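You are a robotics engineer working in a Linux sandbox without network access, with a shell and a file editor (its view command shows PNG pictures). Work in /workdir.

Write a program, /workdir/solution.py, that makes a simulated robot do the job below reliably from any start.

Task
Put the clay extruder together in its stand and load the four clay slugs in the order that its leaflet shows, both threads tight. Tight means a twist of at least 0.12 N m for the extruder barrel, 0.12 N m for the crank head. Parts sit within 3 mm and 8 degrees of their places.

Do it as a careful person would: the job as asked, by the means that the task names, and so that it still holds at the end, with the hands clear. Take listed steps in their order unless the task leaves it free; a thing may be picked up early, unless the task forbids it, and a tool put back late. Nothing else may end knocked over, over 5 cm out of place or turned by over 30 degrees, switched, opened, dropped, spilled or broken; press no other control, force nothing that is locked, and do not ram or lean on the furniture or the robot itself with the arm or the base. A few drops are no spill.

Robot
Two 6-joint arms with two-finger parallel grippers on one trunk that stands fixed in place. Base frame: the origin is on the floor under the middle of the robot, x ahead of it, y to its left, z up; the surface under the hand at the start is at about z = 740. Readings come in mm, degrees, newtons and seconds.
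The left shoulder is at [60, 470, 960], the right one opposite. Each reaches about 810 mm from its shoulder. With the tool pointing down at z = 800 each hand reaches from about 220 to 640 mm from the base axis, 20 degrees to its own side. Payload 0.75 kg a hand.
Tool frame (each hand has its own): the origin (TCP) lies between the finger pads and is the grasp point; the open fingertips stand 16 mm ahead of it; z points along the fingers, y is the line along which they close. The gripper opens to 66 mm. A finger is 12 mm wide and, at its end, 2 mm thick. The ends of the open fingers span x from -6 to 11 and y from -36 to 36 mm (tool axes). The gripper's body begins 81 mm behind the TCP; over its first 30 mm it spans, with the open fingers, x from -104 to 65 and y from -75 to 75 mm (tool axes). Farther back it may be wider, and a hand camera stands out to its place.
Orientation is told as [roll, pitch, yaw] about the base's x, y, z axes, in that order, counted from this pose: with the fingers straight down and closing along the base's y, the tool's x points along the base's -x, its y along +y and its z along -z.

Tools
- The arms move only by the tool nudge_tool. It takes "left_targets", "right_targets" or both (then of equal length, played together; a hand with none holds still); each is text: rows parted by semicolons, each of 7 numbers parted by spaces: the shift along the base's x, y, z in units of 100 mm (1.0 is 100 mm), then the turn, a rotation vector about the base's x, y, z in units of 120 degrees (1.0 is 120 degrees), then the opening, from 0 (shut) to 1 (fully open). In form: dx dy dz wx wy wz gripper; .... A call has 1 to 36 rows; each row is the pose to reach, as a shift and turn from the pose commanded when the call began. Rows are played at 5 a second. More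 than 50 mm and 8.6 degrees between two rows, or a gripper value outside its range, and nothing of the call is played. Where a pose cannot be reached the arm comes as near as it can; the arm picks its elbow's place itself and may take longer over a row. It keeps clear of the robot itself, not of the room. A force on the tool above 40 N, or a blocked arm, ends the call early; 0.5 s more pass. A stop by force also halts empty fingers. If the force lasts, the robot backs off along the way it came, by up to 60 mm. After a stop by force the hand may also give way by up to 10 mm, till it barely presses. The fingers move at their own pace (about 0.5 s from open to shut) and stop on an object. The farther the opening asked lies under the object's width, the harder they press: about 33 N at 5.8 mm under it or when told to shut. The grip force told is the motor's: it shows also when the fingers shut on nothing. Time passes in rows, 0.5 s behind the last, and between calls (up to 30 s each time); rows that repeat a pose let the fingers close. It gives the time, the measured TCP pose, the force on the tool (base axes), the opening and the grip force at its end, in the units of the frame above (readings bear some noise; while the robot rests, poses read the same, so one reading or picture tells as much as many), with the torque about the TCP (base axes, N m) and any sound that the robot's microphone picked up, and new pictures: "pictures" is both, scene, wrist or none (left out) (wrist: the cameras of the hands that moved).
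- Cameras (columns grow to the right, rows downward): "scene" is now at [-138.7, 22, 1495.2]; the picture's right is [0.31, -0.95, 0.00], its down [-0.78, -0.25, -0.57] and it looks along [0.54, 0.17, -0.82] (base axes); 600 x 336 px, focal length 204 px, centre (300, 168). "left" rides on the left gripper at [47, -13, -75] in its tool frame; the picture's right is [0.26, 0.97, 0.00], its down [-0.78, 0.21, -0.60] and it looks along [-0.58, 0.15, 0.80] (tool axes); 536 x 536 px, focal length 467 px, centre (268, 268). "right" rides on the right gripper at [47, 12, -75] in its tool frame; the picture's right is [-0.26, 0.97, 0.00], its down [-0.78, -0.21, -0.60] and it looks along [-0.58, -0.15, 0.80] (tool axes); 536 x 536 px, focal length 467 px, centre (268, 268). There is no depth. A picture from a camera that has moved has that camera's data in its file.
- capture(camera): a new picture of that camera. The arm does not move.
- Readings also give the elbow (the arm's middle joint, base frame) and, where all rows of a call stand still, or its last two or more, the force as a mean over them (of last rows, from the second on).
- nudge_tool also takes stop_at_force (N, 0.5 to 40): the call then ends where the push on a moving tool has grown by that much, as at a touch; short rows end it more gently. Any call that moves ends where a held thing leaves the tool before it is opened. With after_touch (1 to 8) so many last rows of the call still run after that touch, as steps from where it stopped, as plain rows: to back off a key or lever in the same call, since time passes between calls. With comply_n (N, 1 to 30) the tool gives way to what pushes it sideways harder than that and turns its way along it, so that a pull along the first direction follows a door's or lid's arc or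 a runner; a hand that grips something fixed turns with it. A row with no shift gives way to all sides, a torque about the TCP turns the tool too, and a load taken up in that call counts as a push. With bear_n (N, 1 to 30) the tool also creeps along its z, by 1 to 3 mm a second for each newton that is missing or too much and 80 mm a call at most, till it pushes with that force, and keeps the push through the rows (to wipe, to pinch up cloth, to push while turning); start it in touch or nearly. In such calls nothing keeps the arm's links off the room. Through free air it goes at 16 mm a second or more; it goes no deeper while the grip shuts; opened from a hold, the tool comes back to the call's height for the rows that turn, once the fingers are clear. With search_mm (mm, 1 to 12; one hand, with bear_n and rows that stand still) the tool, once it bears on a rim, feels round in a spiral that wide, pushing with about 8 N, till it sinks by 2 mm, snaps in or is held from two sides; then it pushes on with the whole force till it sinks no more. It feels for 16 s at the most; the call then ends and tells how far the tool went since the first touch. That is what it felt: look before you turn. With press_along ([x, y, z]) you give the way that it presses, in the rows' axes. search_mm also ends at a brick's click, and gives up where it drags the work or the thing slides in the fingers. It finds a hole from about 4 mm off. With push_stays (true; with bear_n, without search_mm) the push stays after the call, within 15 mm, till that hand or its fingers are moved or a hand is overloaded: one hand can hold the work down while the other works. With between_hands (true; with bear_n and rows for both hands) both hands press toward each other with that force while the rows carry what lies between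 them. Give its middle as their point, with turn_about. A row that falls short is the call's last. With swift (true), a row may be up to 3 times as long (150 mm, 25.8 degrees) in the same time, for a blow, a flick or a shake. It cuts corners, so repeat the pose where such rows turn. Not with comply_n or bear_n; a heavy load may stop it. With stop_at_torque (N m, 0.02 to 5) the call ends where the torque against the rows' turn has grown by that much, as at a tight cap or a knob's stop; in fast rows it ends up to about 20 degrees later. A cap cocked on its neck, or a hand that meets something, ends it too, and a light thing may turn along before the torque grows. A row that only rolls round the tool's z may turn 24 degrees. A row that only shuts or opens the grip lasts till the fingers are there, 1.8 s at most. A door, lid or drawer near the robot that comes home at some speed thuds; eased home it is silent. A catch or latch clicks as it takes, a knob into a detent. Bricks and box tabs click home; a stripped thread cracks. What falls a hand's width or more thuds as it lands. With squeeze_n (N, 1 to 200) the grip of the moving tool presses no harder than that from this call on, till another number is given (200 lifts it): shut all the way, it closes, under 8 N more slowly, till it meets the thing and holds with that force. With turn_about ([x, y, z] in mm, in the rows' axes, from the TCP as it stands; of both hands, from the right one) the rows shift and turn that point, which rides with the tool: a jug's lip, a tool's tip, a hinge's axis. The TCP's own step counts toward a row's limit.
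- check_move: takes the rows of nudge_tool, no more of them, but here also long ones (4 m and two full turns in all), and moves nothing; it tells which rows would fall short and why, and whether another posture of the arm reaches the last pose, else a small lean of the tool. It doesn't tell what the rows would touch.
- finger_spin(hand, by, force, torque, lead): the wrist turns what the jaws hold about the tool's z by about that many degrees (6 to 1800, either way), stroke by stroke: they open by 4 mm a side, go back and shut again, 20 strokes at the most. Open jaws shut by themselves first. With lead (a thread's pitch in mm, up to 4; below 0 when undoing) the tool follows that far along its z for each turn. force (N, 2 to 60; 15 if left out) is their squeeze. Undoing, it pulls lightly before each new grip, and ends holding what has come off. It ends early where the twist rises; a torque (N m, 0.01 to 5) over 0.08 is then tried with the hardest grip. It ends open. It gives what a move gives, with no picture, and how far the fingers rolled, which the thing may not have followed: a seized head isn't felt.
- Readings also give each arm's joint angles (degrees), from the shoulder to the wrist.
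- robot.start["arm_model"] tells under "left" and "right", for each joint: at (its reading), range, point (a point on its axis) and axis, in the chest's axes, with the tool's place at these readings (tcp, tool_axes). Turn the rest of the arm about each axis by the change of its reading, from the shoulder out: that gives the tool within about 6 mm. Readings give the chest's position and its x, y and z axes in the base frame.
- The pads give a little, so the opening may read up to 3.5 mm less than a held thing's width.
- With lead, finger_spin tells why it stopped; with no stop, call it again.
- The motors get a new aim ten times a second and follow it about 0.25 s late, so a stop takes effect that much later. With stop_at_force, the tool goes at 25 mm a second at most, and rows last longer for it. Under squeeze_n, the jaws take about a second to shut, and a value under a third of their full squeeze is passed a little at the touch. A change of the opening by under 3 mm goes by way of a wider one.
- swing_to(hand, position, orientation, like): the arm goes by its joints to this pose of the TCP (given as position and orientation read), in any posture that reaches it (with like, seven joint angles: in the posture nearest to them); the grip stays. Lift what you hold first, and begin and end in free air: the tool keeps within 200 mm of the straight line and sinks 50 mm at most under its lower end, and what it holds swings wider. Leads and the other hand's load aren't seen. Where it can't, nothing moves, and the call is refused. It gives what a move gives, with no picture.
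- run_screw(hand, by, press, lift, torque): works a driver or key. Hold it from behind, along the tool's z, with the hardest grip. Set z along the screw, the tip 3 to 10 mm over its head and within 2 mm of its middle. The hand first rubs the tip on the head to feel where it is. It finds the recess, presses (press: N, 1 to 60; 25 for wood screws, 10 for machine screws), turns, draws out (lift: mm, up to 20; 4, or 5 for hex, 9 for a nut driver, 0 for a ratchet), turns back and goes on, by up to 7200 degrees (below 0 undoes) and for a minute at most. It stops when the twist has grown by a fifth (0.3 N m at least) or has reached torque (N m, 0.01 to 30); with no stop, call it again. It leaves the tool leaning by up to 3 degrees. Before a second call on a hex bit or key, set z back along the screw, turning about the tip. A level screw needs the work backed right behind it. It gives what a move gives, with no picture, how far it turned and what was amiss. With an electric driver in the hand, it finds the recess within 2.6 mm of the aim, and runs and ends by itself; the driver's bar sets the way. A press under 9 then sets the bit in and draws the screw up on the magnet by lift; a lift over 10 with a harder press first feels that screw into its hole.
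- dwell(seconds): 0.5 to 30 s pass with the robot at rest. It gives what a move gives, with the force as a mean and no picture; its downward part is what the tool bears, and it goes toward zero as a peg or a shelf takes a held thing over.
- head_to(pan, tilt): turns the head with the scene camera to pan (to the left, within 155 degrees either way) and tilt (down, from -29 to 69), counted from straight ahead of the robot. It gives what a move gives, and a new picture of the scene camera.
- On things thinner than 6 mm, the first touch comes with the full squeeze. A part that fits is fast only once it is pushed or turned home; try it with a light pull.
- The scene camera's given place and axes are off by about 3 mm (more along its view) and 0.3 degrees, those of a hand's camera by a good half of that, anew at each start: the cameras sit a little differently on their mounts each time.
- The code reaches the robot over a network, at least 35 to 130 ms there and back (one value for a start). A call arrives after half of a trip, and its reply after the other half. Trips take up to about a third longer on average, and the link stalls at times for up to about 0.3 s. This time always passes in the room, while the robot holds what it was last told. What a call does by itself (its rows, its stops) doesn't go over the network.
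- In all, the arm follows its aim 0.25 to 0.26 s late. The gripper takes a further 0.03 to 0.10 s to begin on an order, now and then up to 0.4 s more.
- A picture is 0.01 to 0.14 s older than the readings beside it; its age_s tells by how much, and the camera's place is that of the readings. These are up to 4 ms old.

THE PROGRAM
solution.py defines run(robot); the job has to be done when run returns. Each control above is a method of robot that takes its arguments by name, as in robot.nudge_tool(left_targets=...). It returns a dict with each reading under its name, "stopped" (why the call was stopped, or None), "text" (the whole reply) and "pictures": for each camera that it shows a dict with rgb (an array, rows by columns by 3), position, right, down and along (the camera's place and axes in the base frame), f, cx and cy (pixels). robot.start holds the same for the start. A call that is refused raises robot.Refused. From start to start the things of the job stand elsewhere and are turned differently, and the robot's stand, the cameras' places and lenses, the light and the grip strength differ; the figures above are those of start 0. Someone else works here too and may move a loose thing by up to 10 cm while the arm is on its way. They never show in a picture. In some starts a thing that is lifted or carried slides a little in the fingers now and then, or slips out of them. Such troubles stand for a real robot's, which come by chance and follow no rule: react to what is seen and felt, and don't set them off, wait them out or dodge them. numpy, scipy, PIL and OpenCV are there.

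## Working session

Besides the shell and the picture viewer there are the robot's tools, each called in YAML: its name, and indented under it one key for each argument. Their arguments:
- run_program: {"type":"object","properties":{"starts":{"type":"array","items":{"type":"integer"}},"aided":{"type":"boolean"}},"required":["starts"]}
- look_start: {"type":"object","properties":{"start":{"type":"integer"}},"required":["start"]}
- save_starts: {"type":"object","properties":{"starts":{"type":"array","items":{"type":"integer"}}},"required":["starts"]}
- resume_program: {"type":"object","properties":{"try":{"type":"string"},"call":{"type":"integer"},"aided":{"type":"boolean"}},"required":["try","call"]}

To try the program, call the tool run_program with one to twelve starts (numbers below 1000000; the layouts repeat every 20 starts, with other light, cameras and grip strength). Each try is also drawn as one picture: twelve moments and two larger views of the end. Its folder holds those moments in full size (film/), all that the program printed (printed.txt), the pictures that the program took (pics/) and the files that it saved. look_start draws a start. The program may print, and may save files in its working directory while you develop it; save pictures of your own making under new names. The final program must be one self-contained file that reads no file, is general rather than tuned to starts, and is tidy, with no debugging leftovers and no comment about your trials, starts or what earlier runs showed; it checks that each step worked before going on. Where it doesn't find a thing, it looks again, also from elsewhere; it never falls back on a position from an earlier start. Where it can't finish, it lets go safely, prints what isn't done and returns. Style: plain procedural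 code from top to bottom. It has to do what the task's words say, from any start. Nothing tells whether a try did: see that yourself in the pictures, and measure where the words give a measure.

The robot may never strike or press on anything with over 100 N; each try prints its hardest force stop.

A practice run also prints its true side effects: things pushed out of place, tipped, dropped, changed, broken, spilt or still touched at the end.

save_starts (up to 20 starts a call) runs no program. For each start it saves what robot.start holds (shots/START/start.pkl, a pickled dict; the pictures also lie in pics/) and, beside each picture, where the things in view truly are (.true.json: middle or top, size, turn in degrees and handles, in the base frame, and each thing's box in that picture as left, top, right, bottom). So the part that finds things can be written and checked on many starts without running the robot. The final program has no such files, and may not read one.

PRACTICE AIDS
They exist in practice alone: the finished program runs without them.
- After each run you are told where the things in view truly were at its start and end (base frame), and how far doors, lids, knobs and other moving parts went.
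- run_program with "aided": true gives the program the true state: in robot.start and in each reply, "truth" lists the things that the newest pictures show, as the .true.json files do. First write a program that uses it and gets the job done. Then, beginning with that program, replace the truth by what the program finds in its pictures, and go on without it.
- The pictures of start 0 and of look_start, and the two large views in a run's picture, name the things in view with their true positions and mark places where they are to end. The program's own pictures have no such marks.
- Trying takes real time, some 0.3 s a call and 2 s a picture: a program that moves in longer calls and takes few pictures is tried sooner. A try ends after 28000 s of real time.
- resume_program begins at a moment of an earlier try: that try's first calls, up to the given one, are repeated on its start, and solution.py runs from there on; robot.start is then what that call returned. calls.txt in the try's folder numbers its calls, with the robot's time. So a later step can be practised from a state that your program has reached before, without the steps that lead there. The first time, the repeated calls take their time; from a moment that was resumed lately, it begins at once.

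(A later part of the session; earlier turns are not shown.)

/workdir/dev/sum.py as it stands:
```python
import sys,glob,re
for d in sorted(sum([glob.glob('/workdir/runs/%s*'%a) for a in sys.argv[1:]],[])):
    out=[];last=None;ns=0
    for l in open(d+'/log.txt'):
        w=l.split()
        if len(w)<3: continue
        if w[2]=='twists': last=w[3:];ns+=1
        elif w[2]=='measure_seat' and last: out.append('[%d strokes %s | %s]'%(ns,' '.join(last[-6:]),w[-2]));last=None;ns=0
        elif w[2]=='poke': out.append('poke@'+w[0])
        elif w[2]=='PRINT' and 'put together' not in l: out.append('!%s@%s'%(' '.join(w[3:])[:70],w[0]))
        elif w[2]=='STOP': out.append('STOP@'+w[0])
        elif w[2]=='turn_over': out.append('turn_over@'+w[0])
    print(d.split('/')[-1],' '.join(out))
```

```bash
cd /workdir && python3 dev/sum.py 046 | cut -c1-220; awk '$1>=55 && $1<=175' runs/046_start351/log.txt | cut -c1-210
```

```text
046_start340 [4 strokes 27 25 27 26 51 48 | 0.34] [9 strokes 30 29 39 35 | 0.10]
046_start341 [4 strokes 26 23 22 23 42 39 | -0.04] poke@385 STOP@415 !Trouble with the piston: the left arm was stopped: stopped in row 9 (l@416 [6 strokes 22 20 22 21 34 31 | 0.84]
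046_start343 !Trouble with the nozzle: the nozzle is no longer where it was@37 [10 strokes 23 22 28 26 21 22 | 0.32] [15 strokes 28 25 27 27 | -0.69]
046_start346 [8 strokes 27 26 21 22 36 33 | 0.63] [13 strokes 26 24 30 29 29 21 | 0.77]
046_start347 [4 strokes 25 22 26 25 46 40 | 0.47] poke@357 [8 strokes 13 7 33 27 | 0.87]
046_start348 [4 strokes 25 23 19 16 42 36 | 0.09] poke@364 [7 strokes 19 18 32 27 36 33 | 0.35]
046_start351 poke@81 poke@102 poke@121 poke@141 !Trouble with the die: the die is stuck in the mouth@158 STOP@181 !Trouble with the die: the left arm was stopped: stopped in row 10 (lef@182 STOP@203 !Trouble with the die
046_start353 [4 strokes 16 15 18 18 32 31 | 0.73] [7 strokes 30 30 28 28 33 31 | 0.50]
046_start355 [5 strokes 24 25 27 26 37 34 | 0.11] [7 strokes 26 26 29 27 29 30 | -0.78]
046_start356 [4 strokes 25 21 22 21 32 28 | 0.58] !One place could not be searched: the left arm was stopped: out of reac@367 [7 strokes 26 23 34 30 46 41 | 0.36]
046_start358 [9 strokes 24 23 28 27 44 40 | 1.18] poke@418 [14 strokes 22 17 26 22 | 0.14]
046_start359 [4 strokes 21 21 23 20 40 35 | 0.66] poke@281 !Trouble with the white slug: the white slug is no longer where it was@301 STOP@389 !Trouble with the piston: the left arm was stopped: stopped in row 7 (l@390 [
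  55  130.0   travel right 3s miss [-0.1  0.7  0. ]
  56  130.8   fit measure_seat share 0.91 n 422 p [375.  -64.  781.4] r [-0.1 -0.3 -0.4] sd [0.1 0.1 0.2 0.1 0.1 0.1] from [372.7 -64.  782.1]
  56  130.8   fit measure_seat share 0.89 n 116 p [375.  -64.  782.1] r [-0.1 -0.2 57.4] sd [0.2 0.2 0.2 0.6 0.6 1.7] from [375.  -64.  781.4]
  56  130.8   measure_seat  right nozzle -> ((R[-0.1 -0.2 57.4] [375.  -64.  782.1]) 0.66 0.12)
  56  130.8 CHECKPOINT die
  57  135.4   travel right 5s miss [ 1.3 -0.   1.4]
  58  136.5 locate   die
  58  136.5 look_at  right [ 308. -194.  742.] 270 0.00
  59  141.5   travel right 5s miss [0.4 1.4 1.1]
  60  142.3   fit fit_part share 0.90 n 39 p [ 308.3 -193.7  752.4] r [-0.1  0.   0. ] sd [0.4 1.2 2.  0.5 0.5 0. ] from [ 308. -198.  755.]
  60  142.3   fit fit_part share 0.41 n 21 p [177.7 182.1 751.5] r [ 0. -0.  0.] sd [1.2 4.7 2.1 0.5 0.5 0. ] from [174. 220. 755.]
  60  142.3   plan  die -> {score=10.00 room=10.00 arm=right R=R[  73.3 -164.4   -0. ]}
  60  142.3 pick  right die (-0.30 3 16) R[  73.3 -164.4   -0. ]
  61  145.7   travel right 3s miss [1.3 1.4 0.4]
  62  146.5   fit fit_part share 0.89 n 93 p [ 310.6 -196.1  755.1] r [-0.1  0.2  0. ] sd [0.2 0.1 0.4 0.5 0.5 0. ] from [ 308.3 -193.7  752.4]
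  63  148.2   steer 2.5 4 3.5,-1.2,-9.4/0.4 0.8,0.8,1.1/0.4 | lead [-0. -0. -0. -0. -0.  0.]
  64  149.8   steer 1.1 1.3 0.8,0.8,-6.9/0.4 -0.2,1.1,0.3/0.5 | lead [-0.1 -0.   0.   0.  -0.1 -0. ]
  65  151.8   fingers 0 -> 23.8 13.3
  66  153.8 put_in  right die
  67  154.6   fit measure_load share 0.88 n 80 p [ 4.3 -0.  13.8] r [-73.4 163.8  -0.7] sd [0.3 0.1 0.6 0.6 1.3 0.7] from [ 3.3  0.  15.7]
  68  158.9   travel right 4s miss [1.4 0.5 0.7]
  69  159.8   fit measure_load share 0.93 n 79 p [ 4.2 -0.1 14.3] r [-73.3 163.6  -0.4] sd [0.3 0.1 0.6 0.6 1.3 0.7] from [ 4.3 -0.  13.8]
  69  159.8   fit measure_mouth share 0.88 n 597 p [373.1 -64.8 802.9] r [-0.4  0.6  0.2] sd [0.  0.  0.1 0.1 0.1 0.1] from [372.7 -64.  800.1]
  69  159.8   measure_mouth   -> (R[-0.4  0.6  0.2] [373.1 -64.9 803.5])
  70  161.8   steer 2 3 -11.9,-8.7,-0.7/0.8 -0.1,0.1,0.9/0.1 | lead [ 0.   0.  -0.1 -0.   0.1  0. ]
  71  162.6   fit measure_load share 0.88 n 75 p [ 3.9 -0.5 14.4] r [  71.8 -160.1   -3.8] sd [0.4 0.1 0.7 0.6 1.3 0.7] from [ 4.2 -0.1 14.3]
  71  162.6   fingertip_room right -> -2.39
  74  167.4   steer 0.6 1.5 -1.5,-1.2,-5.7/5.9 -0.9,0.5,2.1/0.3 -0.5,1.8,-0.3/0.6 0.2,-0.2,-0.9/0.1 | lead [ 0.   0.1 -0.1 -0.1  0.1  0.2]
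  74  167.4   line_up  right die -> (R[-0.1  0.8 52.4] [373.1 -64.9 803.5])
  74  167.4   lower  right die R[-0.1  0.8 52.4] [373.1 -64.9 803.5] -> True
  76  170.2   fingers 66.0 -> 65.7 0.0
  77  172.4   rise 29.3 [ 1.  -0.2 29. ]
  77  172.4 check_inside  right die
  78  175.8   travel right 3s miss [0.3 0.3 0.8]
  79  176.6   fit measure_mouth share 0.89 n 791 p [372.2 -65.3 802.1] r [0.5 0.9 0.4] sd [0.  0.  0.1 0.1 0.1 0.1] from [372.7 -64.  800.1]
  79  176.6   measure_mouth   -> (R[0.5 0.9 0.4] [372.3 -65.3 802.6])
  79  176.6 look_at  right [372.7 -64.  805.1] 200
  80  180.3   travel right 4s miss [0.2 1.8 0.1]
  81  181.1   fit fallen die lean 2 hd 124 share 0.71 n 52 p [369.4 -67.3 803.9] r [-1.4 -0.9  2. ] sd [0.8 0.7 1.9 3.  3.  7. ] from [372.7 -64.  805.1]
  81  181.1   fit fallen die lean 5 hd 84 share 0.63 n 51 p [372.8 -63.7 800.8] r [-4.7  0.7  4.1] sd [0.9 0.8 2.1 2.9 3.  7.5] from [378.2 -54.5 805.1]
  81  181.1   fit fallen die lean 2 hd 93 share 0.72 n 53 p [368.8 -67.8 805.1] r [-2.4 -0.1  2.1] sd [0.8 0.7 1.9 2.8 2.9 7.1] from [361.7 -64.  805.1]
  81  181.1   fit fallen die lean 23 hd -5 share 0.63 n 48 p [372.1 -67.4 802.9] r [ 1.8 22.7 -1.5] sd [1.  0.7 2.1 3.6 2.1 7.1] from [378.2 -73.6 805.1]
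  81  181.1   fit fallen die lean 3 hd -152 share 0.26 n 49 p [385.6 -49.  806.8] r [ 1.2 -2.2  0.7] sd [1.4 1.1 2.5 5.1 3.8 9.1] from [390.7 -53.6 809.1]
  81  181.1   fit fallen die lean 32 hd 77 share 0.48 n 44 p [369.5 -56.5 803.8] r [-18.8  29.5  86.6] sd [1.1 1.  2.4 2.2 4.7 7.8] from [372.7 -43.3 809.1]
  81  181.1   fit fallen die lean 4 hd 51 share 0.07 n 54 p [353.1 -49.2 807.7] r [-3.1  2.6  0.1] sd [1.1 1.2 2.6 5.6 6.8 9.4] from [354.7 -53.6 809.1]
  81  181.1   fit fallen die lean 4 hd 155 share 0.46 n 57 p [357.4 -70.9 808.6] r [-1.5 -3.5 -2.3] sd [0.7 0.7 1.9 3.9 4.1 7.1] from [354.7 -74.4 809.1]
  81  181.1   fit fallen die lean 3 hd 79 share 0.40 n 54 p [375.  -82.9 807. ] r [-3.1  0.4 -6.5] sd [1.  0.6 2.2 4.3 3.5 7.2] from [372.7 -84.8 809.1]
  81  181.1   fit fallen die lean 25 hd -28 share 0.50 n 46 p [394.8 -71.  808.5] r [  5.8  25.  -29.2] sd [1.3 0.8 2.2 4.6 2.5 8. ] from [390.7 -74.4 809.1]
  81  181.1   perched  right die -> None
  81  181.1 poke  right [ -2.7  -4.8 -10. ]
  82  184.2   travel right 3s miss [-1.1  0.6  1.5]
  83  185.0   fit measure_mouth share 0.83 n 874 p [372.6 -64.8 802.1] r [-0.  -0.2 -0.5] sd [0.  0.  0.1 0.1 0.1 0.1] from [372.7 -64.  800.1]
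  83  185.0   measure_mouth   -> (R[-0.  -0.2 -0.5] [372.5 -65.3 803. ])
  84  190.1   fingers 0 -> 0.1 0.0
  87  195.1   steer 1.0 3 -3.7,-5.4,-10.9/0.2 -0.8,1.1,0.8/0.4 0.4,2.1,2.1/0.5 -0.5,0.3,1.1/0.2 | lead [ 0.1 -0.  -0.1  0.   0.1  0.1]
  96  213.1   down 0:-0.2,-0.6,23.8 0:-0.8,-1.0,18.5 0:0.2,0.0,15.0 0:-0.4,-0.4,11.2 0:-0.1,-0.4,10.9 0.5:0.0,-0.2,11.0 1:0.1,-0.3,10.8 2:0.1,-0.5,10.3 4:0.1,-0.6,10.0
  97  215.5   rise 42.0 [-0.6 -0.2 42.7]
  98  216.9   fingers 66.0 -> 65.5 0.1
  99  220.3   travel right 3s miss [-0.   0.7  0.7]
 100  221.1   fit measure_mouth share 0.87 n 795 p [372.4 -65.3 802.1] r [0.7 0.7 0.5] sd [0.  0.  0.1 0.1 0.1 0.1] from [372.7 -64.  800.1]
 100  221.1   measure_mouth   -> (R[0.7 0.7 0.5] [372.4 -65.3 802.8])
 100  221.1 look_at  right [372.7 -64.  805.1] 200
 101  224.8   travel right 4s miss [0.5 1.4 0.9]
 102  225.6   fit fallen die lean 2 hd 131 share 0.81 n 53 p [369.2 -67.2 803.7] r [-1.9 -1.6  1.2] sd [0.8 0.7 1.9 2.9 3.  7.2] from [372.7 -64.  805.1]
 102  225.6   fit fallen die lean 5 hd 100 share 0.64 n 51 p [372.4 -63.7 800.7] r [-4.7 -0.6  4.5] sd [0.9 0.8 2.1 3.  2.9 7.5] from [378.2 -54.5 805.1]
 102  225.6   fit fallen die lean 3 hd 108 share 0.77 n 52 p [368.8 -67.5 804.6] r [-2.7 -0.8  1.9] sd [0.8 0.7 1.9 2.8 3.  7.2] from [361.7 -64.  805.1]
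 102  225.6   fit fallen die lean 24 hd -34 share 0.56 n 50 p [372.8 -67.  803.9] r [  8.2  22.9 -28.7] sd [1.  0.8 2.1 3.5 2.9 7. ] from [378.2 -73.6 805.1]
 102  225.6   fit fallen die lean 1 hd -162 share 0.24 n 49 p [393.3 -57.6 807.6] r [ 0.4 -1.1  0.3] sd [1.5 1.1 2.5 4.4 4.2 8.5] from [390.7 -53.6 809.1]
 102  225.6   fit fallen die lean 32 hd 72 share 0.52 n 44 p [369.6 -56.8 804.3] r [-15.5  31.7  88.8] sd [1.1 1.  2.4 2.3 4.5 7.3] from [372.7 -43.3 809.1]
 102  225.6   fit fallen die lean 3 hd -169 share 0.09 n 55 p [351.5 -50.9 807. ] r [ 0.5 -2.7 -0.1] sd [1.1 1.1 2.6 6.8 7.3 9.1] from [354.7 -53.6 809.1]
 102  225.6   fit fallen die lean 1 hd 35 share 0.51 n 57 p [357.  -70.7 808. ] r [-0.7  1.   0.4] sd [0.7 0.7 1.8 3.5 3.7 7.1] from [354.7 -74.4 809.1]
 102  225.6   fit fallen die lean 2 hd -70 share 0.39 n 55 p [373.6 -82.9 808.2] r [1.5 0.5 1.4] sd [1.  0.6 2.1 4.3 3.5 7.3] from [372.7 -84.8 809.1]
 102  225.6   fit fallen die lean 1 hd 72 share 0.41 n 51 p [392.3 -71.3 808.2] r [-1.4  0.5 -0.4] sd [1.2 0.7 2.1 3.7 3.  8.7] from [390.7 -74.4 809.1]
 102  225.6   perched  right die -> None
 102  225.6 poke  right [ -2.8  -4.8 -10. ]
 103  228.7   travel right 3s miss [-1.1  0.7  0.9]
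 104  229.4   fit measure_mouth share 0.82 n 869 p [372.7 -64.6 802. ] r [-0.1 -0.2 -0.5] sd [0.  0.  0.1 0.1 0.1 0.1] from [372.7 -64.  800.1]
 104  229.4   measure_mouth   -> (R[-0.1 -0.2 -0.5] [372.5 -65.2 803. ])
 105  234.4   fingers 0 -> 0.0 0.0
 106  236.2   steer 1.0 3 -3.8,-5.2,-11.4/0.3 -0.3,-0.2,0.8/0.2 | lead [-0.  -0.   0.  -0.   0.1 -0. ]
 115  254.2   down 0:-0.8,-1.1,23.7 0:0.1,-0.2,18.8 0:-1.0,-2.0,12.6 0:-0.4,-1.7,10.9 0:0.2,-0.9,11.1 0.5:0.2,-0.9,11.0 1:0.2,-0.9,10.9 2:0.1,-1.1,10.3 4:0.2,-1.2,9.6
 116  256.6   rise 42.0 [-0.  -1.2 42.7]
 117  258.0   fingers 66.0 -> 66.1 0.1
 118  261.4   travel right 3s miss [0.5 0.8 0.4]
 119  262.2   fit measure_mouth share 0.87 n 795 p [372.2 -65.3 802.1] r [0.7 0.6 0.6] sd [0.  0.  0.1 0.1 0.1 0.1] from [372.7 -64.  800.1]
 119  262.2   measure_mouth   -> (R[0.7 0.6 0.6] [372.2 -65.3 802.8])
 119  262.2 look_at  right [372.7 -64.  805.1] 200
 120  265.9   travel right 4s miss [0.3 1.7 0.8]
 121  266.7   fit fallen die lean 2 hd 128 share 0.79 n 52 p [369.5 -67.1 803.5] r [-1.8 -1.4  2.2] sd [0.8 0.7 1.9 2.9 3.1 7. ] from [372.7 -64.  805.1]
 121  266.7   fit fallen die lean 4 hd 94 share 0.60 n 51 p [372.6 -63.6 800.7] r [-3.8 -0.1  5.4] sd [0.9 0.8 2.1 3.1 3.1 7.5] from [378.2 -54.5 805.1]
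 121  266.7   fit fallen die lean 2 hd 95 share 0.73 n 53 p [368.7 -67.7 805.1] r [-2.5 -0.2  0. ] sd [0.8 0.7 1.9 2.8 2.9 7.1] from [361.7 -64.  805.1]
 121  266.7   fit fallen die lean 22 hd -4 share 0.62 n 49 p [371.7 -67.5 803.3] r [ 1.2 22.  -2. ] sd [1.1 0.8 2.3 3.3 1.9 7.1] from [378.2 -73.6 805.1]
 121  266.7   fit fallen die lean 5 hd 24 share 0.20 n 48 p [394.  -60.5 806.5] r [-2.1  4.7 -1.3] sd [1.5 1.1 2.5 4.5 3.2 9. ] from [390.7 -53.6 809.1]
 121  266.7   fit fallen die lean 33 hd 77 share 0.47 n 44 p [370.1 -56.6 804. ] r [-19.6  31.5  88. ] sd [1.1 1.1 2.5 2.4 4.8 7.5] from [372.7 -43.3 809.1]
 121  266.7   fit fallen die lean 1 hd -131 share 0.10 n 55 p [349.9 -52.3 806.4] r [ 0.7 -0.6 -1.5] sd [1.  1.1 2.6 7.3 7.  8.8] from [354.7 -53.6 809.1]
 121  266.7   fit fallen die lean 4 hd -163 share 0.54 n 56 p [361.4 -74.3 809. ] r [ 1.1 -4.4  6.5] sd [0.8 0.7 2.  3.9 3.6 6.2] from [354.7 -74.4 809.1]
 121  266.7   fit fallen die lean 32 hd -84 share 0.47 n 55 p [370.3 -78.  807.9] r [ 22.3  26.9 -86.1] sd [1.  0.6 2.2 3.4 4.5 6.1] from [372.7 -84.8 809.1]
 121  266.7   fit fallen die lean 3 hd -105 share 0.37 n 51 p [393.1 -71.2 807.5] r [ 2.6 -0.7  2.4] sd [1.2 0.7 2.1 4.2 3.2 8.4] from [390.7 -74.4 809.1]
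 121  266.7   perched  right die -> None
 121  266.7 poke  right [ -2.9  -4.7 -10. ]
 122  270.0   travel right 3s miss [ 0.5  1.3 -0.6]
 123  270.8   fit measure_mouth share 0.85 n 859 p [372.8 -64.8 802. ] r [-0.  -0.3 -0.5] sd [0.  0.  0.1 0.1 0.1 0.1] from [372.7 -64.  800.1]
 123  270.8   measure_mouth   -> (R[-0.  -0.3 -0.5] [372.6 -65.4 803. ])
 124  276.0   fingers 0 -> 0.0 26.1
 126  279.4   steer 1.0 3 -3.0,-5.0,-12.9/0.1 0.5,1.7,1.6/0.5 -0.0,0.3,0.8/0.2 | lead [-0.   0.  -0.1 -0.   0.1 -0. ]
 135  297.4   down 0:-1.2,-1.5,24.3 0:1.0,-0.3,20.4 0:-0.6,-1.0,14.6 0:0.2,-0.7,11.2 0:0.5,-0.6,10.7 0.5:0.5,-0.5,10.7 1:0.2,-0.7,10.4 2:0.2,-0.7,10.2 4:-0.1,-0.9,9.8
 136  299.8   rise 42.0 [-0.1 -0.1 42.7]
 137  301.2   fingers 66.0 -> 66.1 0.0
 138  304.6   travel right 3s miss [1.6 1.3 2.6]
 139  305.5   fit measure_mouth share 0.85 n 817 p [372.4 -65.4 802. ] r [0.6 0.8 0.6] sd [0.  0.  0.1 0.1 0.1 0.1] from [372.7 -64.  800.1]
 139  305.5   measure_mouth   -> (R[0.6 0.8 0.6] [372.4 -65.4 802.7])
 139  305.5 look_at  right [372.7 -64.  805.1] 200
 140  309.2   travel right 4s miss [0.5 1.9 0.5]
 141  310.0   fit fallen die lean 3 hd 131 share 0.78 n 52 p [369.6 -66.9 803.3] r [-1.9 -1.7  1.3] sd [0.8 0.7 1.9 2.9 3.1 7.2] from [372.7 -64.  805.1]
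 141  310.0   fit fallen die lean 3 hd 91 share 0.65 n 51 p [372.7 -63.6 800.6] r [-3.4  0.1  4.4] sd [0.9 0.8 2.1 3.1 3.  7.4] from [378.2 -54.5 805.1]
 141  310.0   fit fallen die lean 3 hd 101 share 0.76 n 52 p [368.9 -67.5 804.7] r [-2.5 -0.5  1.3] sd [0.8 0.7 1.9 2.8 2.9 7.2] from [361.7 -64.  805.1]
 141  310.0   fit fallen die lean 20 hd -6 share 0.58 n 49 p [371.2 -67.7 803.9] r [ 1.9 19.8 -1.5] sd [1.  0.7 2.2 3.3 2.  7.8] from [378.2 -73.6 805.1]
 141  310.0   fit fallen die lean 2 hd 14 share 0.16 n 48 p [388.2 -48.3 807.8] r [-0.5  2.2  1.6] sd [1.5 1.2 2.5 4.5 4.4 9.5] from [390.7 -53.6 809.1]
 141  310.0   fit fallen die lean 33 hd 76 share 0.53 n 44 p [369.8 -56.2 803.7] r [-18.6  31.4  87.2] sd [1.1 1.  2.4 2.2 4.8 7.5] from [372.7 -43.3 809.1]
 141  310.0   fit fallen die lean 2 hd 177 share 0.07 n 54 p [352.2 -48.4 807.8] r [-0.2 -2.3  2.9] sd [1.1 1.2 2.6 6.3 7.5 9. ] from [354.7 -53.6 809.1]
 141  310.0   fit fallen die lean 25 hd 27 share 0.54 n 51 p [354.7 -72.4 808.8] r [-5.1 24.7 30.5] sd [0.8 0.7 2.1 3.4 2.5 6.6] from [354.7 -74.4 809.1]
 141  310.0   fit fallen die lean 10 hd -0 share 0.45 n 54 p [374.3 -82.6 807.3] r [-0.2  9.9 -2.5] sd [1.  0.6 2.2 3.5 2.6 7.4] from [372.7 -84.8 809.1]
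 141  310.0   fit fallen die lean 1 hd 23 share 0.38 n 51 p [392.6 -71.2 808. ] r [-0.2  0.5 -1.4] sd [1.2 0.8 2.2 4.1 3.  8.5] from [390.7 -74.4 809.1]
 141  310.0   perched  right die -> None
 141  310.0 poke  right [ -2.8  -4.7 -10. ]
 142  313.2   travel right 3s miss [0.5 1.  0.6]
 143  314.0   fit measure_mouth share 0.84 n 861 p [372.7 -64.6 801.9] r [-0.  -0.2 -0.5] sd [0.  0.  0.1 0.1 0.1 0.1] from [372.7 -64.  800.1]
 143  314.0   measure_mouth   -> (R[-0.  -0.2 -0.5] [372.5 -65.2 802.9])
 144  319.0   fingers 0 -> 0.0 24.5
 147  324.0   steer 1.0 3 -2.6,-4.8,-11.8/0.2 0.5,2.4,1.3/0.4 0.3,1.1,-0.4/0.5 -0.1,0.5,0.1/0.3 | lead [-0.   0.3 -0.4  0.   0.2 -0.1]
 156  342.0   down 0:-0.4,-1.2,24.8 0:-1.0,-1.5,18.4 0:0.1,-0.2,11.8 0:0.1,-0.2,10.8 0:0.2,-0.0,11.2 0.5:0.1,-0.1,10.9 1:0.0,-0.4,10.5 2:0.0,-0.3,10.3 4:-0.0,-0.3,10.0
 157  344.4   rise 42.0 [ 0.2  0.  41.2]
 158  345.8   fingers 66.0 -> 66.0 0.1
 158  345.8 check_inside TROUBLE the die is stuck in the mouth
 158  345.8 PRINT Trouble with the die: the die is stuck in the mouth
 158  345.8 recover 
 160  348.4   fingers 66.0 -> 66.0 0.1
 161  351.5   rise 70 [ 0.3 -0.5 69.8]
 162  356.4   travel right 5s miss [ 1.   0.3 -0.6]
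 163  357.4 locate   die
 163  357.4 look_at  right [ 284. -106.  742.] 270 0.00
 164  363.0   travel right 6s miss [-0.3  1.   0.6]
 165  363.8   fit fit_part share 0.35 n 53 p [ 315.5 -189.9  754. ] r [-0.  0. -0.] sd [0.6 0.6 2.1 0.5 0.5 0. ] from [ 308. -196.  755.]
 165  363.8   fit fit_part share 0.21 n 35 p [ 163.1 -168.8  754.8] r [ 0.  0. -0.] sd [1.1 0.9 2.4 0.5 0.5 0. ] from [ 176. -176.  755.]
 165  363.8   fit fit_part share 0.37 n 14 p [179.4 250.3 754.2] r [ 0. -0. -0.] sd [1.2 4.9 2.1 0.5 0.5 0. ] from [168. 270. 755.]
 165  363.8   fit fit_part share 0.47 n 38 p [ 277.1 -102.4  740.6] r [ 0.1  0.  -0. ] sd [0.4 1.3 2.2 0.5 0.5 0. ] from [274. -96. 740.]
 165  363.8   fit fit_part share 0.44 n 21 p [197.  199.7 739.9] r [-0. -0.  0.] sd [1.1 4.1 2.2 0.5 0.5 0. ] from [198. 200. 740.]
 165  363.8   fit fit_part share 0.33 n 19 p [401.2 246.2 739.9] r [ 0. -0. -0.] sd [1.4 4.6 2.2 0.5 0.5 0. ] from [410. 254. 740.]
 165  363.8   fit fit_part share 0.56 n 19 p [349.7 245.7 741.2] r [-0. -0.  0.] sd [1.3 4.5 2.1 0.5 0.5 0. ] from [344. 220. 740.]
 165  363.8   fit fit_part share 0.46 n 20 p [475.  190.  741.1] r [-0. -0. -0.] sd [2.  4.  2.2 0.5 0.5 0. ] from [480. 200. 740.]
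 165  363.8   fit fit_part share 0.18 n 38 p [ 270.3 -209.9  740.1] r [-0. -0. -0.] sd [0.3 0.8 2.3 0.5 0.5 0. ] from [ 268. -198.  740.]
 165  363.8   fit fit_part share 0.15 n 42 p [ 267.1 -126.   739.9] r [ 0.  0. -0.] sd [0.7 1.5 2.4 0.5 0.5 0. ] from [ 268. -136.  740.]
 165  363.8   fit fallen die lean 34 hd -23 share 0.54 n 38 p [ 276.  -103.   740.6] r [  4.8  33.9 -29. ] sd [0.3 1.6 2.6 5.8 4.6 7.7] from [274.  -96.  742.4]
 165  363.8   fit fallen die lean 34 hd 89 share 0.70 n 18 p [197.3 191.5 737.2] r [-26.1  26.4  86.9] sd [1.1 4.  2.2 2.9 4.5 9.4] from [198.  200.  742.4]
 165  363.8   fit fallen die lean 27 hd -153 share 0.37 n 14 p [403.6 255.5 740.2] r [  35.3    7.9 -146.9] sd [1.4 4.4 2.1 7.9 8.3 9.4] from [410.  254.  742.4]
 165  363.8   fit fallen die lean 28 hd 57 share 0.74 n 16 p [346.2 225.6 744.2] r [-13.4  26.1  58.5] sd [1.5 4.3 2.1 3.7 5.1 9.2] from [344.  220.  742.4]
 165  363.8   fit fallen die lean 32 hd 84 share 0.64 n 18 p [478.3 188.2 735.4] r [-22.5  27.8  87.3] sd [2.1 3.9 2.1 4.5 4.6 9.5] from [480.  200.  742.4]
 165  363.8   fit fallen die lean 1 hd 143 share 0.06 n 54 p [ 272.9 -200.9  740.4] r [-0.6 -0.9 -0.7] sd [0.3 0.7 2.8 9.7 8.8 9.1] from [ 268.  -198.   742.4]
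 165  363.8   fit fallen die lean 1 hd -110 share 0.03 n 42 p [ 269.4 -130.4  741.1] r [ 1.  -0.4 -0.3] sd [0.7 1.7 2.8 9.1 9.4 9.6] from [ 268.  -136.   742.4]
 165  363.8 look_at  right [372.7 -64.  805.1] 200
 166  368.0   travel right 4s miss [1.2 0.8 0.8]
 167  368.8   fit fallen die lean 3 hd 123 share 0.70 n 52 p [369.9 -66.2 803. ] r [-2.4 -1.5 -0.4] sd [0.8 0.7 2.  2.9 3.1 7.1] from [372.7 -64.  805.1]
 167  368.8   fit fallen die lean 5 hd 94 share 0.63 n 50 p [373.  -63.  800.4] r [-4.7 -0.2  4. ] sd [0.9 0.8 2.1 2.9 2.9 7.5] from [378.2 -54.5 805.1]
 167  368.8   fit fallen die lean 3 hd 93 share 0.70 n 53 p [369.  -67.  804.9] r [-2.7 -0.2  0.3] sd [0.9 0.7 2.  2.8 2.8 7.1] from [361.7 -64.  805.1]
 167  368.8   fit fallen die lean 24 hd -10 share 0.58 n 47 p [372.7 -66.6 802.2] r [ 4.  23.6 -0.2] sd [1.  0.7 2.2 3.9 2.1 7.6] from [378.2 -73.6 805.1]
 167  368.8   fit fallen die lean 1 hd 78 share 0.23 n 49 p [393.6 -57.1 807.1] r [-0.9  0.2  0.9] sd [1.5 1.1 2.5 3.9 4.2 8.5] from [390.7 -53.6 809.1]
 167  368.8   fit fallen die lean 1 hd 165 share 0.17 n 50 p [379.4 -43.3 809.2] r [-0.2 -0.5  0.6] sd [1.4 1.3 2.6 6.6 4.3 9.1] from [372.7 -43.3 809.1]
 167  368.8   fit fallen die lean 1 hd 83 share 0.12 n 55 p [351.6 -50.2 807. ] r [-0.7  0.1  1.1] sd [1.1 1.1 2.7 6.7 7.2 8.6] from [354.7 -53.6 809.1]
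 167  368.8   fit fallen die lean 7 hd 155 share 0.56 n 57 p [361.2 -73.3 808.9] r [-2.8 -6.  -1.1] sd [0.8 0.7 2.  3.6 3.8 6.9] from [354.7 -74.4 809.1]
 167  368.8   fit fallen die lean 2 hd -176 share 0.36 n 56 p [372.4 -83.  808.7] r [ 0.1 -1.9  1.1] sd [1.  0.5 2.  4.9 3.6 7.7] from [372.7 -84.8 809.1]
 167  368.8   fit fallen die lean 3 hd 20 share 0.38 n 50 p [392.2 -71.1 808.5] r [-1.2  3.1 -1.9] sd [1.2 0.7 2.1 3.9 2.7 8.7] from [390.7 -74.4 809.1]
 167  368.8   perched  right die -> None
 167  368.8 look_at  right [372.7 -64.  756. ] 270 0.00
 168  371.5   travel right 3s miss [0.6 2.8 1.2]
 169  372.3   fit fit_part share 0.46 n 36 p [ 276.1 -107.7  740.4] r [ 0. -0.  0.] sd [0.4 0.5 2.3 0.5 0.5 0. ] from [ 276. -106.  740.]
 169  372.3   fit fit_part share 0.09 n 16 p [435.4 274.8 739.8] r [-0.  0. -0.] sd [2.3 4.2 2.2 0.5 0.5 0. ] from [432. 258. 740.]
 169  372.3   fit fit_part share 0.29 n 18 p [669.1 176.1 739.3] r [-0.  0. -0.] sd [3.7 3.2 2.2 0.5 0.5 0. ] from [682. 194. 740.]
 169  372.3   fit fit_part share 0.32 n 23 p [480.5 172.7 739.4] r [-0. -0.  0.] sd [2.1 3.2 2.3 0.5 0.5 0. ] from [490. 194. 740.]
 169  372.3   fit fit_part share 0.19 n 30 p [446.8 -13.8 739.4] r [ 0.  0. -0.] sd [1.8 1.4 2.4 0.5 0.5 0. ] from [464.  10. 740.]
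 169  372.3   fit fit_part share 0.02 n 47 p [267.5 -40.8 740.2] r [0. 0. 0.] sd [0.6 1.8 2.5 0.5 0.5 0. ] from [266. -36. 740.]
 169  372.3   fit fit_part share 0.43 n 18 p [627.1 103.4 738.7] r [ 0. -0.  0.] sd [3.4 2.4 2.2 0.5 0.5 0. ] from [624. 110. 740.]
 169  372.3   fit fallen die lean 34 hd 8 share 0.57 n 36 p [ 276.3 -107.5  741.1] r [ 3.  34.1 25.9] sd [0.4 0.6 2.6 6.8 3.6 8.2] from [ 276.  -106.   742.4]
 169  372.3   fit fallen die lean 2 hd 90 share -0.04 n 20 p [432.3 257.8 740.4] r [-2.  0.  0.] sd [ 2.7  4.   2.3  7.6  8.3 10. ] from [432.  258.  742.4]
 169  372.3   fit fallen die lean 33 hd 92 share 0.90 n 15 p [680.3 183.5 736.9] r [-26.4  25.4  88. ] sd [3.7 2.8 2.1 3.2 6.3 8.4] from [682.  194.  742.4]
 169  372.3   fit fallen die lean 33 hd 91 share 0.88 n 18 p [489.6 185.  737.9] r [-26.4  25.4  88. ] sd [2.5 3.2 2.3 2.4 6.4 8. ] from [490.  194.  742.4]
 169  372.3   fit fallen die lean 20 hd 62 share 0.27 n 23 p [469.4  16.7 743. ] r [-11.   17.3  59.1] sd [2.4 2.2 2.6 6.  5.3 9.4] from [464.   10.  742.4]
 169  372.3   fit fallen die lean 0 hd -73 share -0.06 n 39 p [267.  -36.5 740.4] r [0.4 0.1 0. ] sd [0.8 1.8 2.9 9.5 9.6 9.9] from [266.  -36.  742.4]
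 169  372.3   fit fallen die lean 27 hd -176 share 0.31 n 19 p [629.1 103.3 740.6] r [  41.8    2.6 -174.3] sd [3.4 2.4 2.3 6.7 8.9 9.6] from [624.  110.  742.4]
 169  372.3 look_at  right [ 277.4 -107.4  742. ] 270 0.00
 170  376.4   travel right 4s miss [1.  1.3 0.5]
 171  377.2   fit fit_part share 0.36 n 53 p [ 316.9 -190.6  754.4] r [-0. -0. -0.] sd [0.6 0.6 2.1 0.5 0.5 0. ] from [ 308. -196.  755.]
 171  377.2   fit fit_part share 0.19 n 55 p [ 175.5 -183.1  754.3] r [-0. -0.  0.] sd [0.9 0.7 2.1 0.5 0.5 0. ] from [ 172. -180.  755.]
 171  377.2   fit fit_part share 0.23 n 15 p [177.2 246.7 754.6] r [-0. -0.  0.] sd [1.2 5.2 2.1 0.5 0.5 0. ] from [166. 266. 755.]
 171  377.2   fit fit_part share 0.55 n 38 p [ 276.9 -102.1  740.3] r [0. 0. 0.] sd [0.4 1.3 2.1 0.5 0.5 0. ] from [274. -96. 740.]
 171  377.2   fit fit_part share 0.41 n 20 p [196.1 200.5 739.7] r [ 0. -0.  0.] sd [1.2 4.2 2.2 0.5 0.5 0. ] from [196. 202. 740.]
 171  377.2   fit fit_part share 0.28 n 19 p [400.7 244.9 740.1] r [0. 0. 0.] sd [1.5 4.7 2.2 0.5 0.5 0. ] from [408. 252. 740.]
 171  377.2   fit fit_part share 0.60 n 19 p [373.7 238.  742.8] r [ 0.1 -0.  -0. ] sd [1.3 4.5 2.1 0.5 0.5 0. ] from [378. 222. 740.]
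 171  377.2   fit fit_part share 0.47 n 13 p [472.9 197.  739.3] r [ 0. -0. -0.] sd [2.5 4.1 2.2 0.5 0.5 0. ] from [478. 200. 740.]
 171  377.2   fit fit_part share 0.16 n 50 p [ 276.  -190.2  739.9] r [-0. -0. -0.] sd [0.4 0.8 2.4 0.5 0.5 0. ] from [ 268. -200.  740.]
 171  377.2   fit fit_part share 0.20 n 39 p [ 268.2 -118.5  739.9] r [-0.  0.  0.] sd [0.5 1.4 2.4 0.5 0.5 0. ] from [ 266. -134.  740.]
 171  377.2   fit fallen die lean 32 hd -25 share 0.61 n 37 p [ 276.3 -103.   741. ] r [12.4 29.1 -2.9] sd [0.3 1.6 2.6 5.7 4.4 7.9] from [274.  -96.  742.4]
 171  377.2   fit fallen die lean 4 hd -74 share 0.40 n 21 p [196.3 201.3 740. ] r [ 3.9  1.1 -0.1] sd [ 1.1  4.2  2.2  6.5  5.9 10. ] from [196.  202.  742.4]
 171  377.2   fit fallen die lean 26 hd -154 share 0.38 n 14 p [403.2 254.4 740.8] r [  34.7    6.7 -146.9] sd [1.5 4.4 2.2 7.6 8.4 9.6] from [408.  252.  742.4]
 171  377.2   fit fallen die lean 28 hd 105 share 0.68 n 17 p [372.3 226.7 742.8] r [-24.3  24.  115.5] sd [1.8 4.3 2.1 3.5 5.6 9.1] from [378.  222.  742.4]
 171  377.2   fit fallen die lean 29 hd -141 share 0.43 n 16 p [477.2 200.3 740.3] r [  35.4   15.3 -145.4] sd [2.1 4.  2.1 6.8 8.9 9.4] from [478.  200.  742.4]
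 171  377.2   fit fallen die lean 1 hd 146 share 0.06 n 54 p [ 272.2 -204.   740.4] r [-0.8 -1.2 -0.7] sd [0.3 0.8 2.8 9.7 8.9 9.1] from [ 268.  -200.   742.4]
 171  377.2   fit fallen die lean 2 hd -88 share 0.04 n 42 p [ 267.5 -129.4  741. ] r [ 1.5  0.1 -0.2] sd [0.8 1.7 2.9 8.6 9.4 9.9] from [ 266.  -134.   742.4]
 171  377.2 look_at  right [ 277.2 -103.4  742. ] 220 50.00
 172  380.0   travel right 3s miss [ 0.6  1.1 -0.2]
 173  380.8   fit fit_part share 0.35 n 52 p [ 309.  -187.3  754.5] r [-0.  0. -0.] sd [0.5 0.3 1.9 0.5 0.5 0. ] from [ 312. -182.  755.]
 173  380.8   fit fit_part share 0.00 n 0 p [170. 240. 755.] r [0. 0. 0.] sd [9.  9.  2.5 0.5 0.5 0. ] from [170. 240. 755.]
 173  380.8   fit fit_part share 0.27 n 37 p [ 176.8 -149.9  755.5] r [0. 0. 0.] sd [1.  0.9 2.2 0.5 0.5 0. ] from [ 178. -158.  755.]
 173  380.8   fit fit_part share 0.46 n 44 p [ 274.7 -102.7  740.7] r [ 0. -0. -0.] sd [0.4 1.1 2.1 0.5 0.5 0. ] from [274. -98. 740.]
 173  380.8   fit fit_part share 0.37 n 22 p [196.4 204.4 739.4] r [-0.  0. -0.] sd [1.2 4.3 2.2 0.5 0.5 0. ] from [198. 200. 740.]
 173  380.8   fit fit_part share 0.43 n 21 p [372.8 225.4 740.4] r [-0.  0. -0.] sd [1.4 4.6 2.1 0.5 0.5 0. ] from [370. 222. 740.]
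 173  380.8   fit fit_part share 0.40 n 22 p [248.6 193.3 741.8] r [-0.  0. -0.] sd [1.  4.2 2.2 0.5 0.5 0. ] from [248. 200. 740.]
 173  380.8   fit fit_part share 0.27 n 19 p [416.1 200.6 739. ] r [ 0. -0. -0.] sd [2.7 4.2 2.2 0.5 0.5 0. ] from [424. 224. 740.]
 173  380.8   fit fit_part share 0.15 n 48 p [ 267.9 -119.5  739.9] r [-0.  0.  0.] sd [0.4 1.3 2.4 0.5 0.5 0. ] from [ 266. -134.  740.]
 173  380.8   fit fit_part share 0.21 n 32 p [264.9  12.  739.6] r [-0.  0. -0.] sd [0.9 2.8 2.4 0.5 0.5 0. ] from [268.  -2. 740.]
 173  380.8   fit fallen die lean 36 hd -23 share 0.59 n 43 p [ 276.2 -103.4  740.8] r [  4.5  35.7 -29.8] sd [0.2 1.3 2.4 5.5 3.6 8. ] from [274.  -98.  742.4]
 173  380.8   fit fallen die lean 33 hd 90 share 0.67 n 20 p [200.1 192.1 736.8] r [-25.9  25.8  87.6] sd [1.  4.1 2.1 2.5 4.2 9.3] from [198.  200.  742.4]
 173  380.8   fit fallen die lean 27 hd 57 share 0.64 n 17 p [371.4 225.6 743.2] r [-13.   25.7  58.5] sd [1.4 4.3 2.  3.4 5.3 9. ] from [370.  222.  742.4]
 173  380.8   fit fallen die lean 33 hd 90 share 0.69 n 18 p [248.1 191.1 736.8] r [-25.8  26.   87.1] sd [0.9 4.1 2.2 2.6 4.2 9.4] from [248.  200.  742.4]
 173  380.8   fit fallen die lean 30 hd -117 share 0.11 n 22 p [424.2 215.5 736.2] r [  30.2   19.6 -117.2] sd [2.6 4.2 2.2 8.6 9.5 9.8] from [424.  224.  742.4]
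 173  380.8   fit fallen die lean 1 hd -124 share 0.04 n 49 p [ 267.3 -129.6  741. ] r [ 0.9 -0.6 -0.5] sd [0.6 1.4 2.8 8.3 9.2 9.6] from [ 266.  -134.   742.4]
 173  380.8   fit fallen die lean 3 hd -136 share 0.08 n 33 p [269.5   2.4 741.6] r [ 1.8 -1.8  0.3] sd [1.  2.9 2.6 6.6 7.5 9.8] from [268.   -2.  742.4]
 173  380.8 look_at  right [ 277.3 -103.8  742. ] 220 -50.00
 174  386.8   travel right 6s miss [0.9 1.2 0.1]
 175  387.6   fit fit_part share 0.46 n 36 p [ 311.  -181.1  755.2] r [ 0.  0. -0.] sd [1.3 1.1 2.1 0.5 0.5 0. ] from [ 314. -184.  755.]
 175  387.6   fit fit_part share 0.15 n 29 p [ 245.2 -225.4  754.3] r [-0. -0. -0.] sd [0.8 1.7 2.3 0.5 0.5 0. ] from [ 242. -218.  755.]
 175  387.6   fit fit_part share 0.19 n 55 p [ 183.7 -180.3  754.3] r [ 0. -0.  0.] sd [0.3 1.2 2.2 0.5 0.5 0. ] from [ 182. -178.  755.]
 175  387.6   fit fit_part share 0.49 n 45 p [ 284.2 -107.1  740.2] r [-0.  0.  0.] sd [0.8 0.4 2.  0.5 0.5 0. ] from [ 280. -108.  740.]
 175  387.6   fit fit_part share 0.21 n 38 p [303.  -35.8 740.6] r [ 0. -0. -0.] sd [1.4 1.  2.5 0.5 0.5 0. ] from [274. -46. 740.]
 175  387.6   fit fit_part share 0.16 n 22 p [554.8   1.7 740.5] r [ 0.  0. -0.] sd [3.9 1.8 2.2 0.5 0.5 0. ] from [542.   0. 740.]
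 175  387.6   fit fit_part share 0.19 n 28 p [451.7   4.1 740.6] r [ 0.  0. -0.] sd [2.7 1.7 2.3 0.5 0.5 0. ] from [462.   8. 740.]
 175  387.6   fit fit_part share 0.17 n 30 p [ 460.6 -176.   741.1] r [ 0. -0.  0.] sd [3.1 1.7 2.3 0.5 0.5 0. ] from [ 440. -178.  740.]
 175  387.6   fit fallen die lean 38 hd -121 share 0.59 n 43 p [ 278.8 -107.   739.9] r [  40.5   21.3 -112.2] sd [1.  0.4 2.6 4.1 4.9 6.4] from [ 280.  -108.   742.4]
 175  387.6   fit fallen die lean 0 hd 45 share -0.07 n 44 p [274.1 -46.  740.4] r [-0.1  0.1  0.1] sd [1.3 1.3 2.9 9.6 9.4 9.9] from [274.  -46.  742.4]
 175  387.6   fit fallen die lean 3 hd -23 share -0.04 n 27 p [541.9   0.3 740.4] r [1.3 3.1 0.1] sd [ 3.8  2.2  2.4  8.1  5.4 10. ] from [542.    0.  742.4]
 175  387.6   fit fallen die lean 4 hd -169 share 0.12 n 27 p [455.4   7.7 738.6] r [ 0.8 -4.1 -0.1] sd [3.1 2.  2.5 8.6 4.6 9.9] from [462.    8.  742.4]
 175  387.6   fit fallen die lean 4 hd 171 share -0.04 n 31 p [ 444.  -178.9  741.8] r [-0.6 -3.7  0.1] sd [3.2 2.  2.6 8.5 7.3 9.9] from [ 440.  -178.   742.4]
```

```bash
cd /workdir && cat dev/src/65_check.py; cat dev/pics.py dev/zoom2.py; ls runs/046_start351/pics | head -80 | tr '\n' ' '
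```

```text
# ---------------------------------------------------------------- checking what was put in

FINGERTIPS = (0, 3, 16)
# How red and how blue the bore looks against the stand's plate, by the part that is uppermost in it.
BORE_TINTS = dict(nozzle=(-0.35, 0.55), die=(0.19, 0.07), white=(0.19, 0.07), black=(0.19, 0.07), purple=(0.19, 0.31),
                  pink=(0.58, 0.25), piston=(0.38, -0.76))


def take_back(job, name):
    """Note that a part is not in its place in the stand after all."""
    job["seats"].pop(name, None)
    job["put_in"].remove(name)
    job["fallen"].add(name)
    job["places"][name] = job["stand"]


def measure_seat(job, arm, name):
    """The pose of the uppermost part in a picture from the side, and how far it is over its seat and out of true."""
    part, (R, p) = PARTS[name], job["seats"][name]
    R_stand, p_stand = job["stand"]
    others = {other: pose for other, pose in job["seats"].items() if other != name}
    below = placed(assembly(dict(seats=others)), R.T, -R.T @ p)
    planes = below["planes"] + part["shape"]["planes"]
    turns = range(0, part["period"], 15) if part["period"] else [0]
    wobble = 0.2 if "twist" in part else 2
    spread = [0.2, 0.2, 2, wobble, wobble, 8 if part["period"] else 0]
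    for swing in (0, 50, -50):
        view = look_at(job, arm, p_stand + p + UP * min(part["height"] / 2, 15), 210, swing, 16)
        if not view:
            continue
        base = best_fit(view, dict(below, planes=planes), [(R_stand @ R, p_stand + p + shift) for shift in SHIFTS],
                        [3, 3, 3, 1, 1, 1.5], 16)
        starts = [(base["R"] @ turn(UP * angle), base["p"] + UP * z) for z in (0, 3, 6, 9) for angle in turns]
        fit = best_fit(view, dict(part["shape"], planes=planes), starts, spread, 0)
        if min(base["share"], fit["share"]) > 0.6:
            return (fit["R"], fit["p"]), (fit["p"] - base["p"])[2] + p[2] - part["seat"], lean(base["R"].T @ fit["R"])
    take_back(job, name)
    raise Trouble(f"{called(name)} doesn't show in the stand")


def check_nozzle(job, arm):
    """See that the nozzle is down in its socket."""
    _, height, angle = measure_seat(job, arm, "nozzle")
    if height > 2.5 or angle > 5:
        take_back(job, "nozzle")
        raise Trouble("the nozzle is not down in its socket")


def ring_share(view, ring):
    """How much of a ring shows as an edge."""
    pixels = project(view, ring)
    normals = pixels - pixels.mean(0)
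    offsets, clear = edge_profiles(view, pixels, normals / np.linalg.norm(normals, axis=1)[:, None], 3)
    return (clear * (np.abs(offsets) < 0.7)).max(1).mean()


def blue_round(view, entry):
    """The points of a ring on the die's seat, about its middle, and how blue each of them looks."""
    ring = loop(0.4 * PARTS["die"]["width"], 0)[:-1]
    red, _, blue = seen_at(view, view["smooth"], entry + ring - UP * 9).T + 8
    return ring, np.log(blue / red)


def lies_square(view, name, R, entry, clear):
    """Whether a loose part lies square in the bore: the die hides all the blue under it, others show a round rim."""
    if name == "die":
        return np.ptp(blue_round(view, entry)[1]) < 0.45
    rims = [loop(PARTS[name]["width"] / 2, -depth) @ R.T + entry for depth in range(6, 90, 2)]
    return max(ring_share(view, rim) for rim in rims) > clear


def where_to_push(view, name, entry):
    """The point, from the mouth's middle, to which the fingertips push a stuck part: a tilted die on its high side."""
    if name != "die":
        return -3 * UP
    ring, blue = blue_round(view, entry)
    return turn(UP * heading(blue @ ring)) @ [-5.5, 0, -10]


def lies_on_rim(job, arm, name):
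    """Whether a loose part stands or lies level on the mouth, so that pushing it cannot help."""
    pose = perched(job, arm, name)
    return bool(pose) and abs(wrapped(lean(pose[0]), 90)) < 15 and middle_of(name, *pose)[2] > mouth_place(job)[2]


def poke(job, arm, goal):
    """Push what has stuck in the mouth down with the shut fingertips, towards this point from the mouth's middle."""
    entry = mouth_place(job)
    solids, points = obstacles(job, entry), hand_points(FULL_OPENING)
    choices = [(*best_yaw(arm, FINGERTIPS, solids, points, job["stand"][0], entry + UP * 25, tilt, 0), tilt)
               for tilt in range(0, 45, 4)]
    _, yaw, tilt = max(choices, key=lambda choice: choice[0] - choice[2] / 8)
    travel(job, arm, *lifted(arm, grip_pose(FINGERTIPS, entry + UP * 35, yaw, tilt)))
    entry = measure_mouth(job, look(job, arm))[1]
    set_fingers(job, arm, 0, squeeze_n=10)
    steer(job, arm, *grip_pose(FINGERTIPS, entry + np.append(goal[:2], 20), yaw, tilt), 1.0, 3)
    press_down(job, arm, *grip_pose(FINGERTIPS, entry + goal, yaw, tilt), 4)
    rise(job, arm, 32 - goal[2])
    set_fingers(job, arm, FULL_OPENING)


def shows_in_bore(job, view, name, entry):
    """Whether the bore has about the colour that it takes on from this part."""
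    rings = np.vstack([loop(share * PARTS[name]["width"], -10) for share in (0.325, 0.38, 0.435)])
    bore, plate = (seen_at(view, view["smooth"], points) for points in (entry + rings, job["stand"][1] + loop(45, 14)))
    seen = tints_of(bore, np.median(plate, axis=0)).mean(0)[:2]
    gaps = {other: np.linalg.norm(seen - tint) for other, tint in BORE_TINTS.items()}
    return gaps[name] <= 1.5 * min(gaps.values())


def check_inside(job, arm, name):
    """See from above that a loose part lies square down in the bore, and help it down where it has stuck."""
    for clear in (0.42, 0.33, 0.27, 0.27):
        view = look_down(job, arm, mouth_place(job))
        R, entry = measure_mouth(job, view)
        square = lies_square(view, name, R, entry, clear)
        if square or not lies_square(view, name, R, entry, 0.27) and lies_on_rim(job, arm, name):
            break
        poke(job, arm, where_to_push(view, name, entry))
    if not square:
        take_back(job, name)
        raise Trouble(f"{called(name)} is stuck in the mouth")
    if not shows_in_bore(job, view, name, entry):
        take_back(job, name)
        raise Trouble(f"{called(name)} doesn't show in the bore")
# pics.py cols size RUN:call,call : raw pictures of calls
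import sys,glob,cv2,pickle,numpy as np
cols=int(sys.argv[1]);S=int(sys.argv[2]);T=[]
for a in sys.argv[3:]:
  r,ns=a.split(':')
  for n in ns.split(','):
    fs=sorted(glob.glob('runs/%s*/views/%04d_*.pkl'%(r,int(n))))
    if not fs: print('no',n);continue
    v=pickle.load(open(fs[0],'rb'));im=v['rgb'][::-1,::-1,::-1];im=(255*(im/255.)**.75).astype(np.uint8)
    for c in cv2.findContours(np.ascontiguousarray(v['covered'][::-1,::-1]).astype(np.uint8),cv2.RETR_LIST,cv2.CHAIN_APPROX_SIMPLE)[0]: cv2.polylines(im,[c],True,(0,0,255),1)
    o=cv2.resize(im,(S,S),interpolation=cv2.INTER_AREA if S<536 else cv2.INTER_CUBIC);cv2.putText(o,r[4:]+' '+n,(3,14),0,.45,(0,255,255));T.append(o)
while len(T)%cols:T.append(T[0]*0)
cv2.imwrite('view/tmp.png',np.vstack([np.hstack(T[k:k+cols]) for k in range(0,len(T),cols)]))
# zoom2 cols z half size run:call ... : crops round the stand's axis from saved fit views
import sys,glob,pickle,cv2,numpy as np
for f in sorted(glob.glob('dev/src/*.py'))[:3]: exec(open(f).read())
cols=int(sys.argv[1]);half=float(sys.argv[2]);S=int(sys.argv[3]);T=[]
for a in sys.argv[4:]:
  r,ns=a.split(':')
  for n in ns.split(','):
    f=sorted(glob.glob('runs/%s*/views/%04d_*.pkl'%(r,int(n))))[-1];v=pickle.load(open(f,'rb'))
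    P=v['fit']['p'];c=project(v,P);h=half*v['f']/np.linalg.norm(P-v['p']);s=-S/(2*h)
    im=(255*(v['rgb'][...,::-1]/255.)**.6).astype(np.uint8)
    o=cv2.warpAffine(im,np.array([[s,0,S/2-c[0]*s],[0,s,S/2-c[1]*s]]),(S,S),flags=cv2.INTER_CUBIC);cv2.putText(o,r[4:]+' '+n,(3,14),0,.45,(0,255,255));T.append(o)
while len(T)%cols:T.append(T[0]*0)
cv2.imwrite('view/tmp.png',np.vstack([np.hstack(T[k:k+cols]) for k in range(0,len(T),cols)]))
000_left.json 000_left.png 000_right.json 000_right.png 000_scene.json 000_scene.png 006_scene.json 006_scene.png 009_left.json 009_left.png 011_left.json 011_left.png 014_left.json 014_left.png 017_left.json 017_left.png 019_left.json 019_left.png 023_right.json 023_right.png 027_right.json 027_right.png 030_right.json 030_right.png 033_right.json 033_right.png 035_right.json 035_right.png 039_scene.json 039_scene.png 041_left.json 041_left.png 044_left.json 044_left.png 048_right.json 048_right.png 051_right.json 051_right.png 057_right.json 057_right.png 060_right.json 060_right.png 063_right.json 063_right.png 075_right.json 075_right.png 078_scene.json 078_scene.png 080_right.json 080_right.png 083_right.json 083_right.png 089_right.json 089_right.png 091_right.json 091_right.png 093_right.json 093_right.png 103_right.json 103_right.png 105_right.json 105_right.png 108_right.json 108_right.png 128_right.json 128_right.png 130_right.json 130_right.png 132_right.json 132_right.png 150_right.json 150_right.png 152_right.json 152_right.png 154_right.json 154_right.png 172_right.json 172_right.png 175_right.json 175_right.png 
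```

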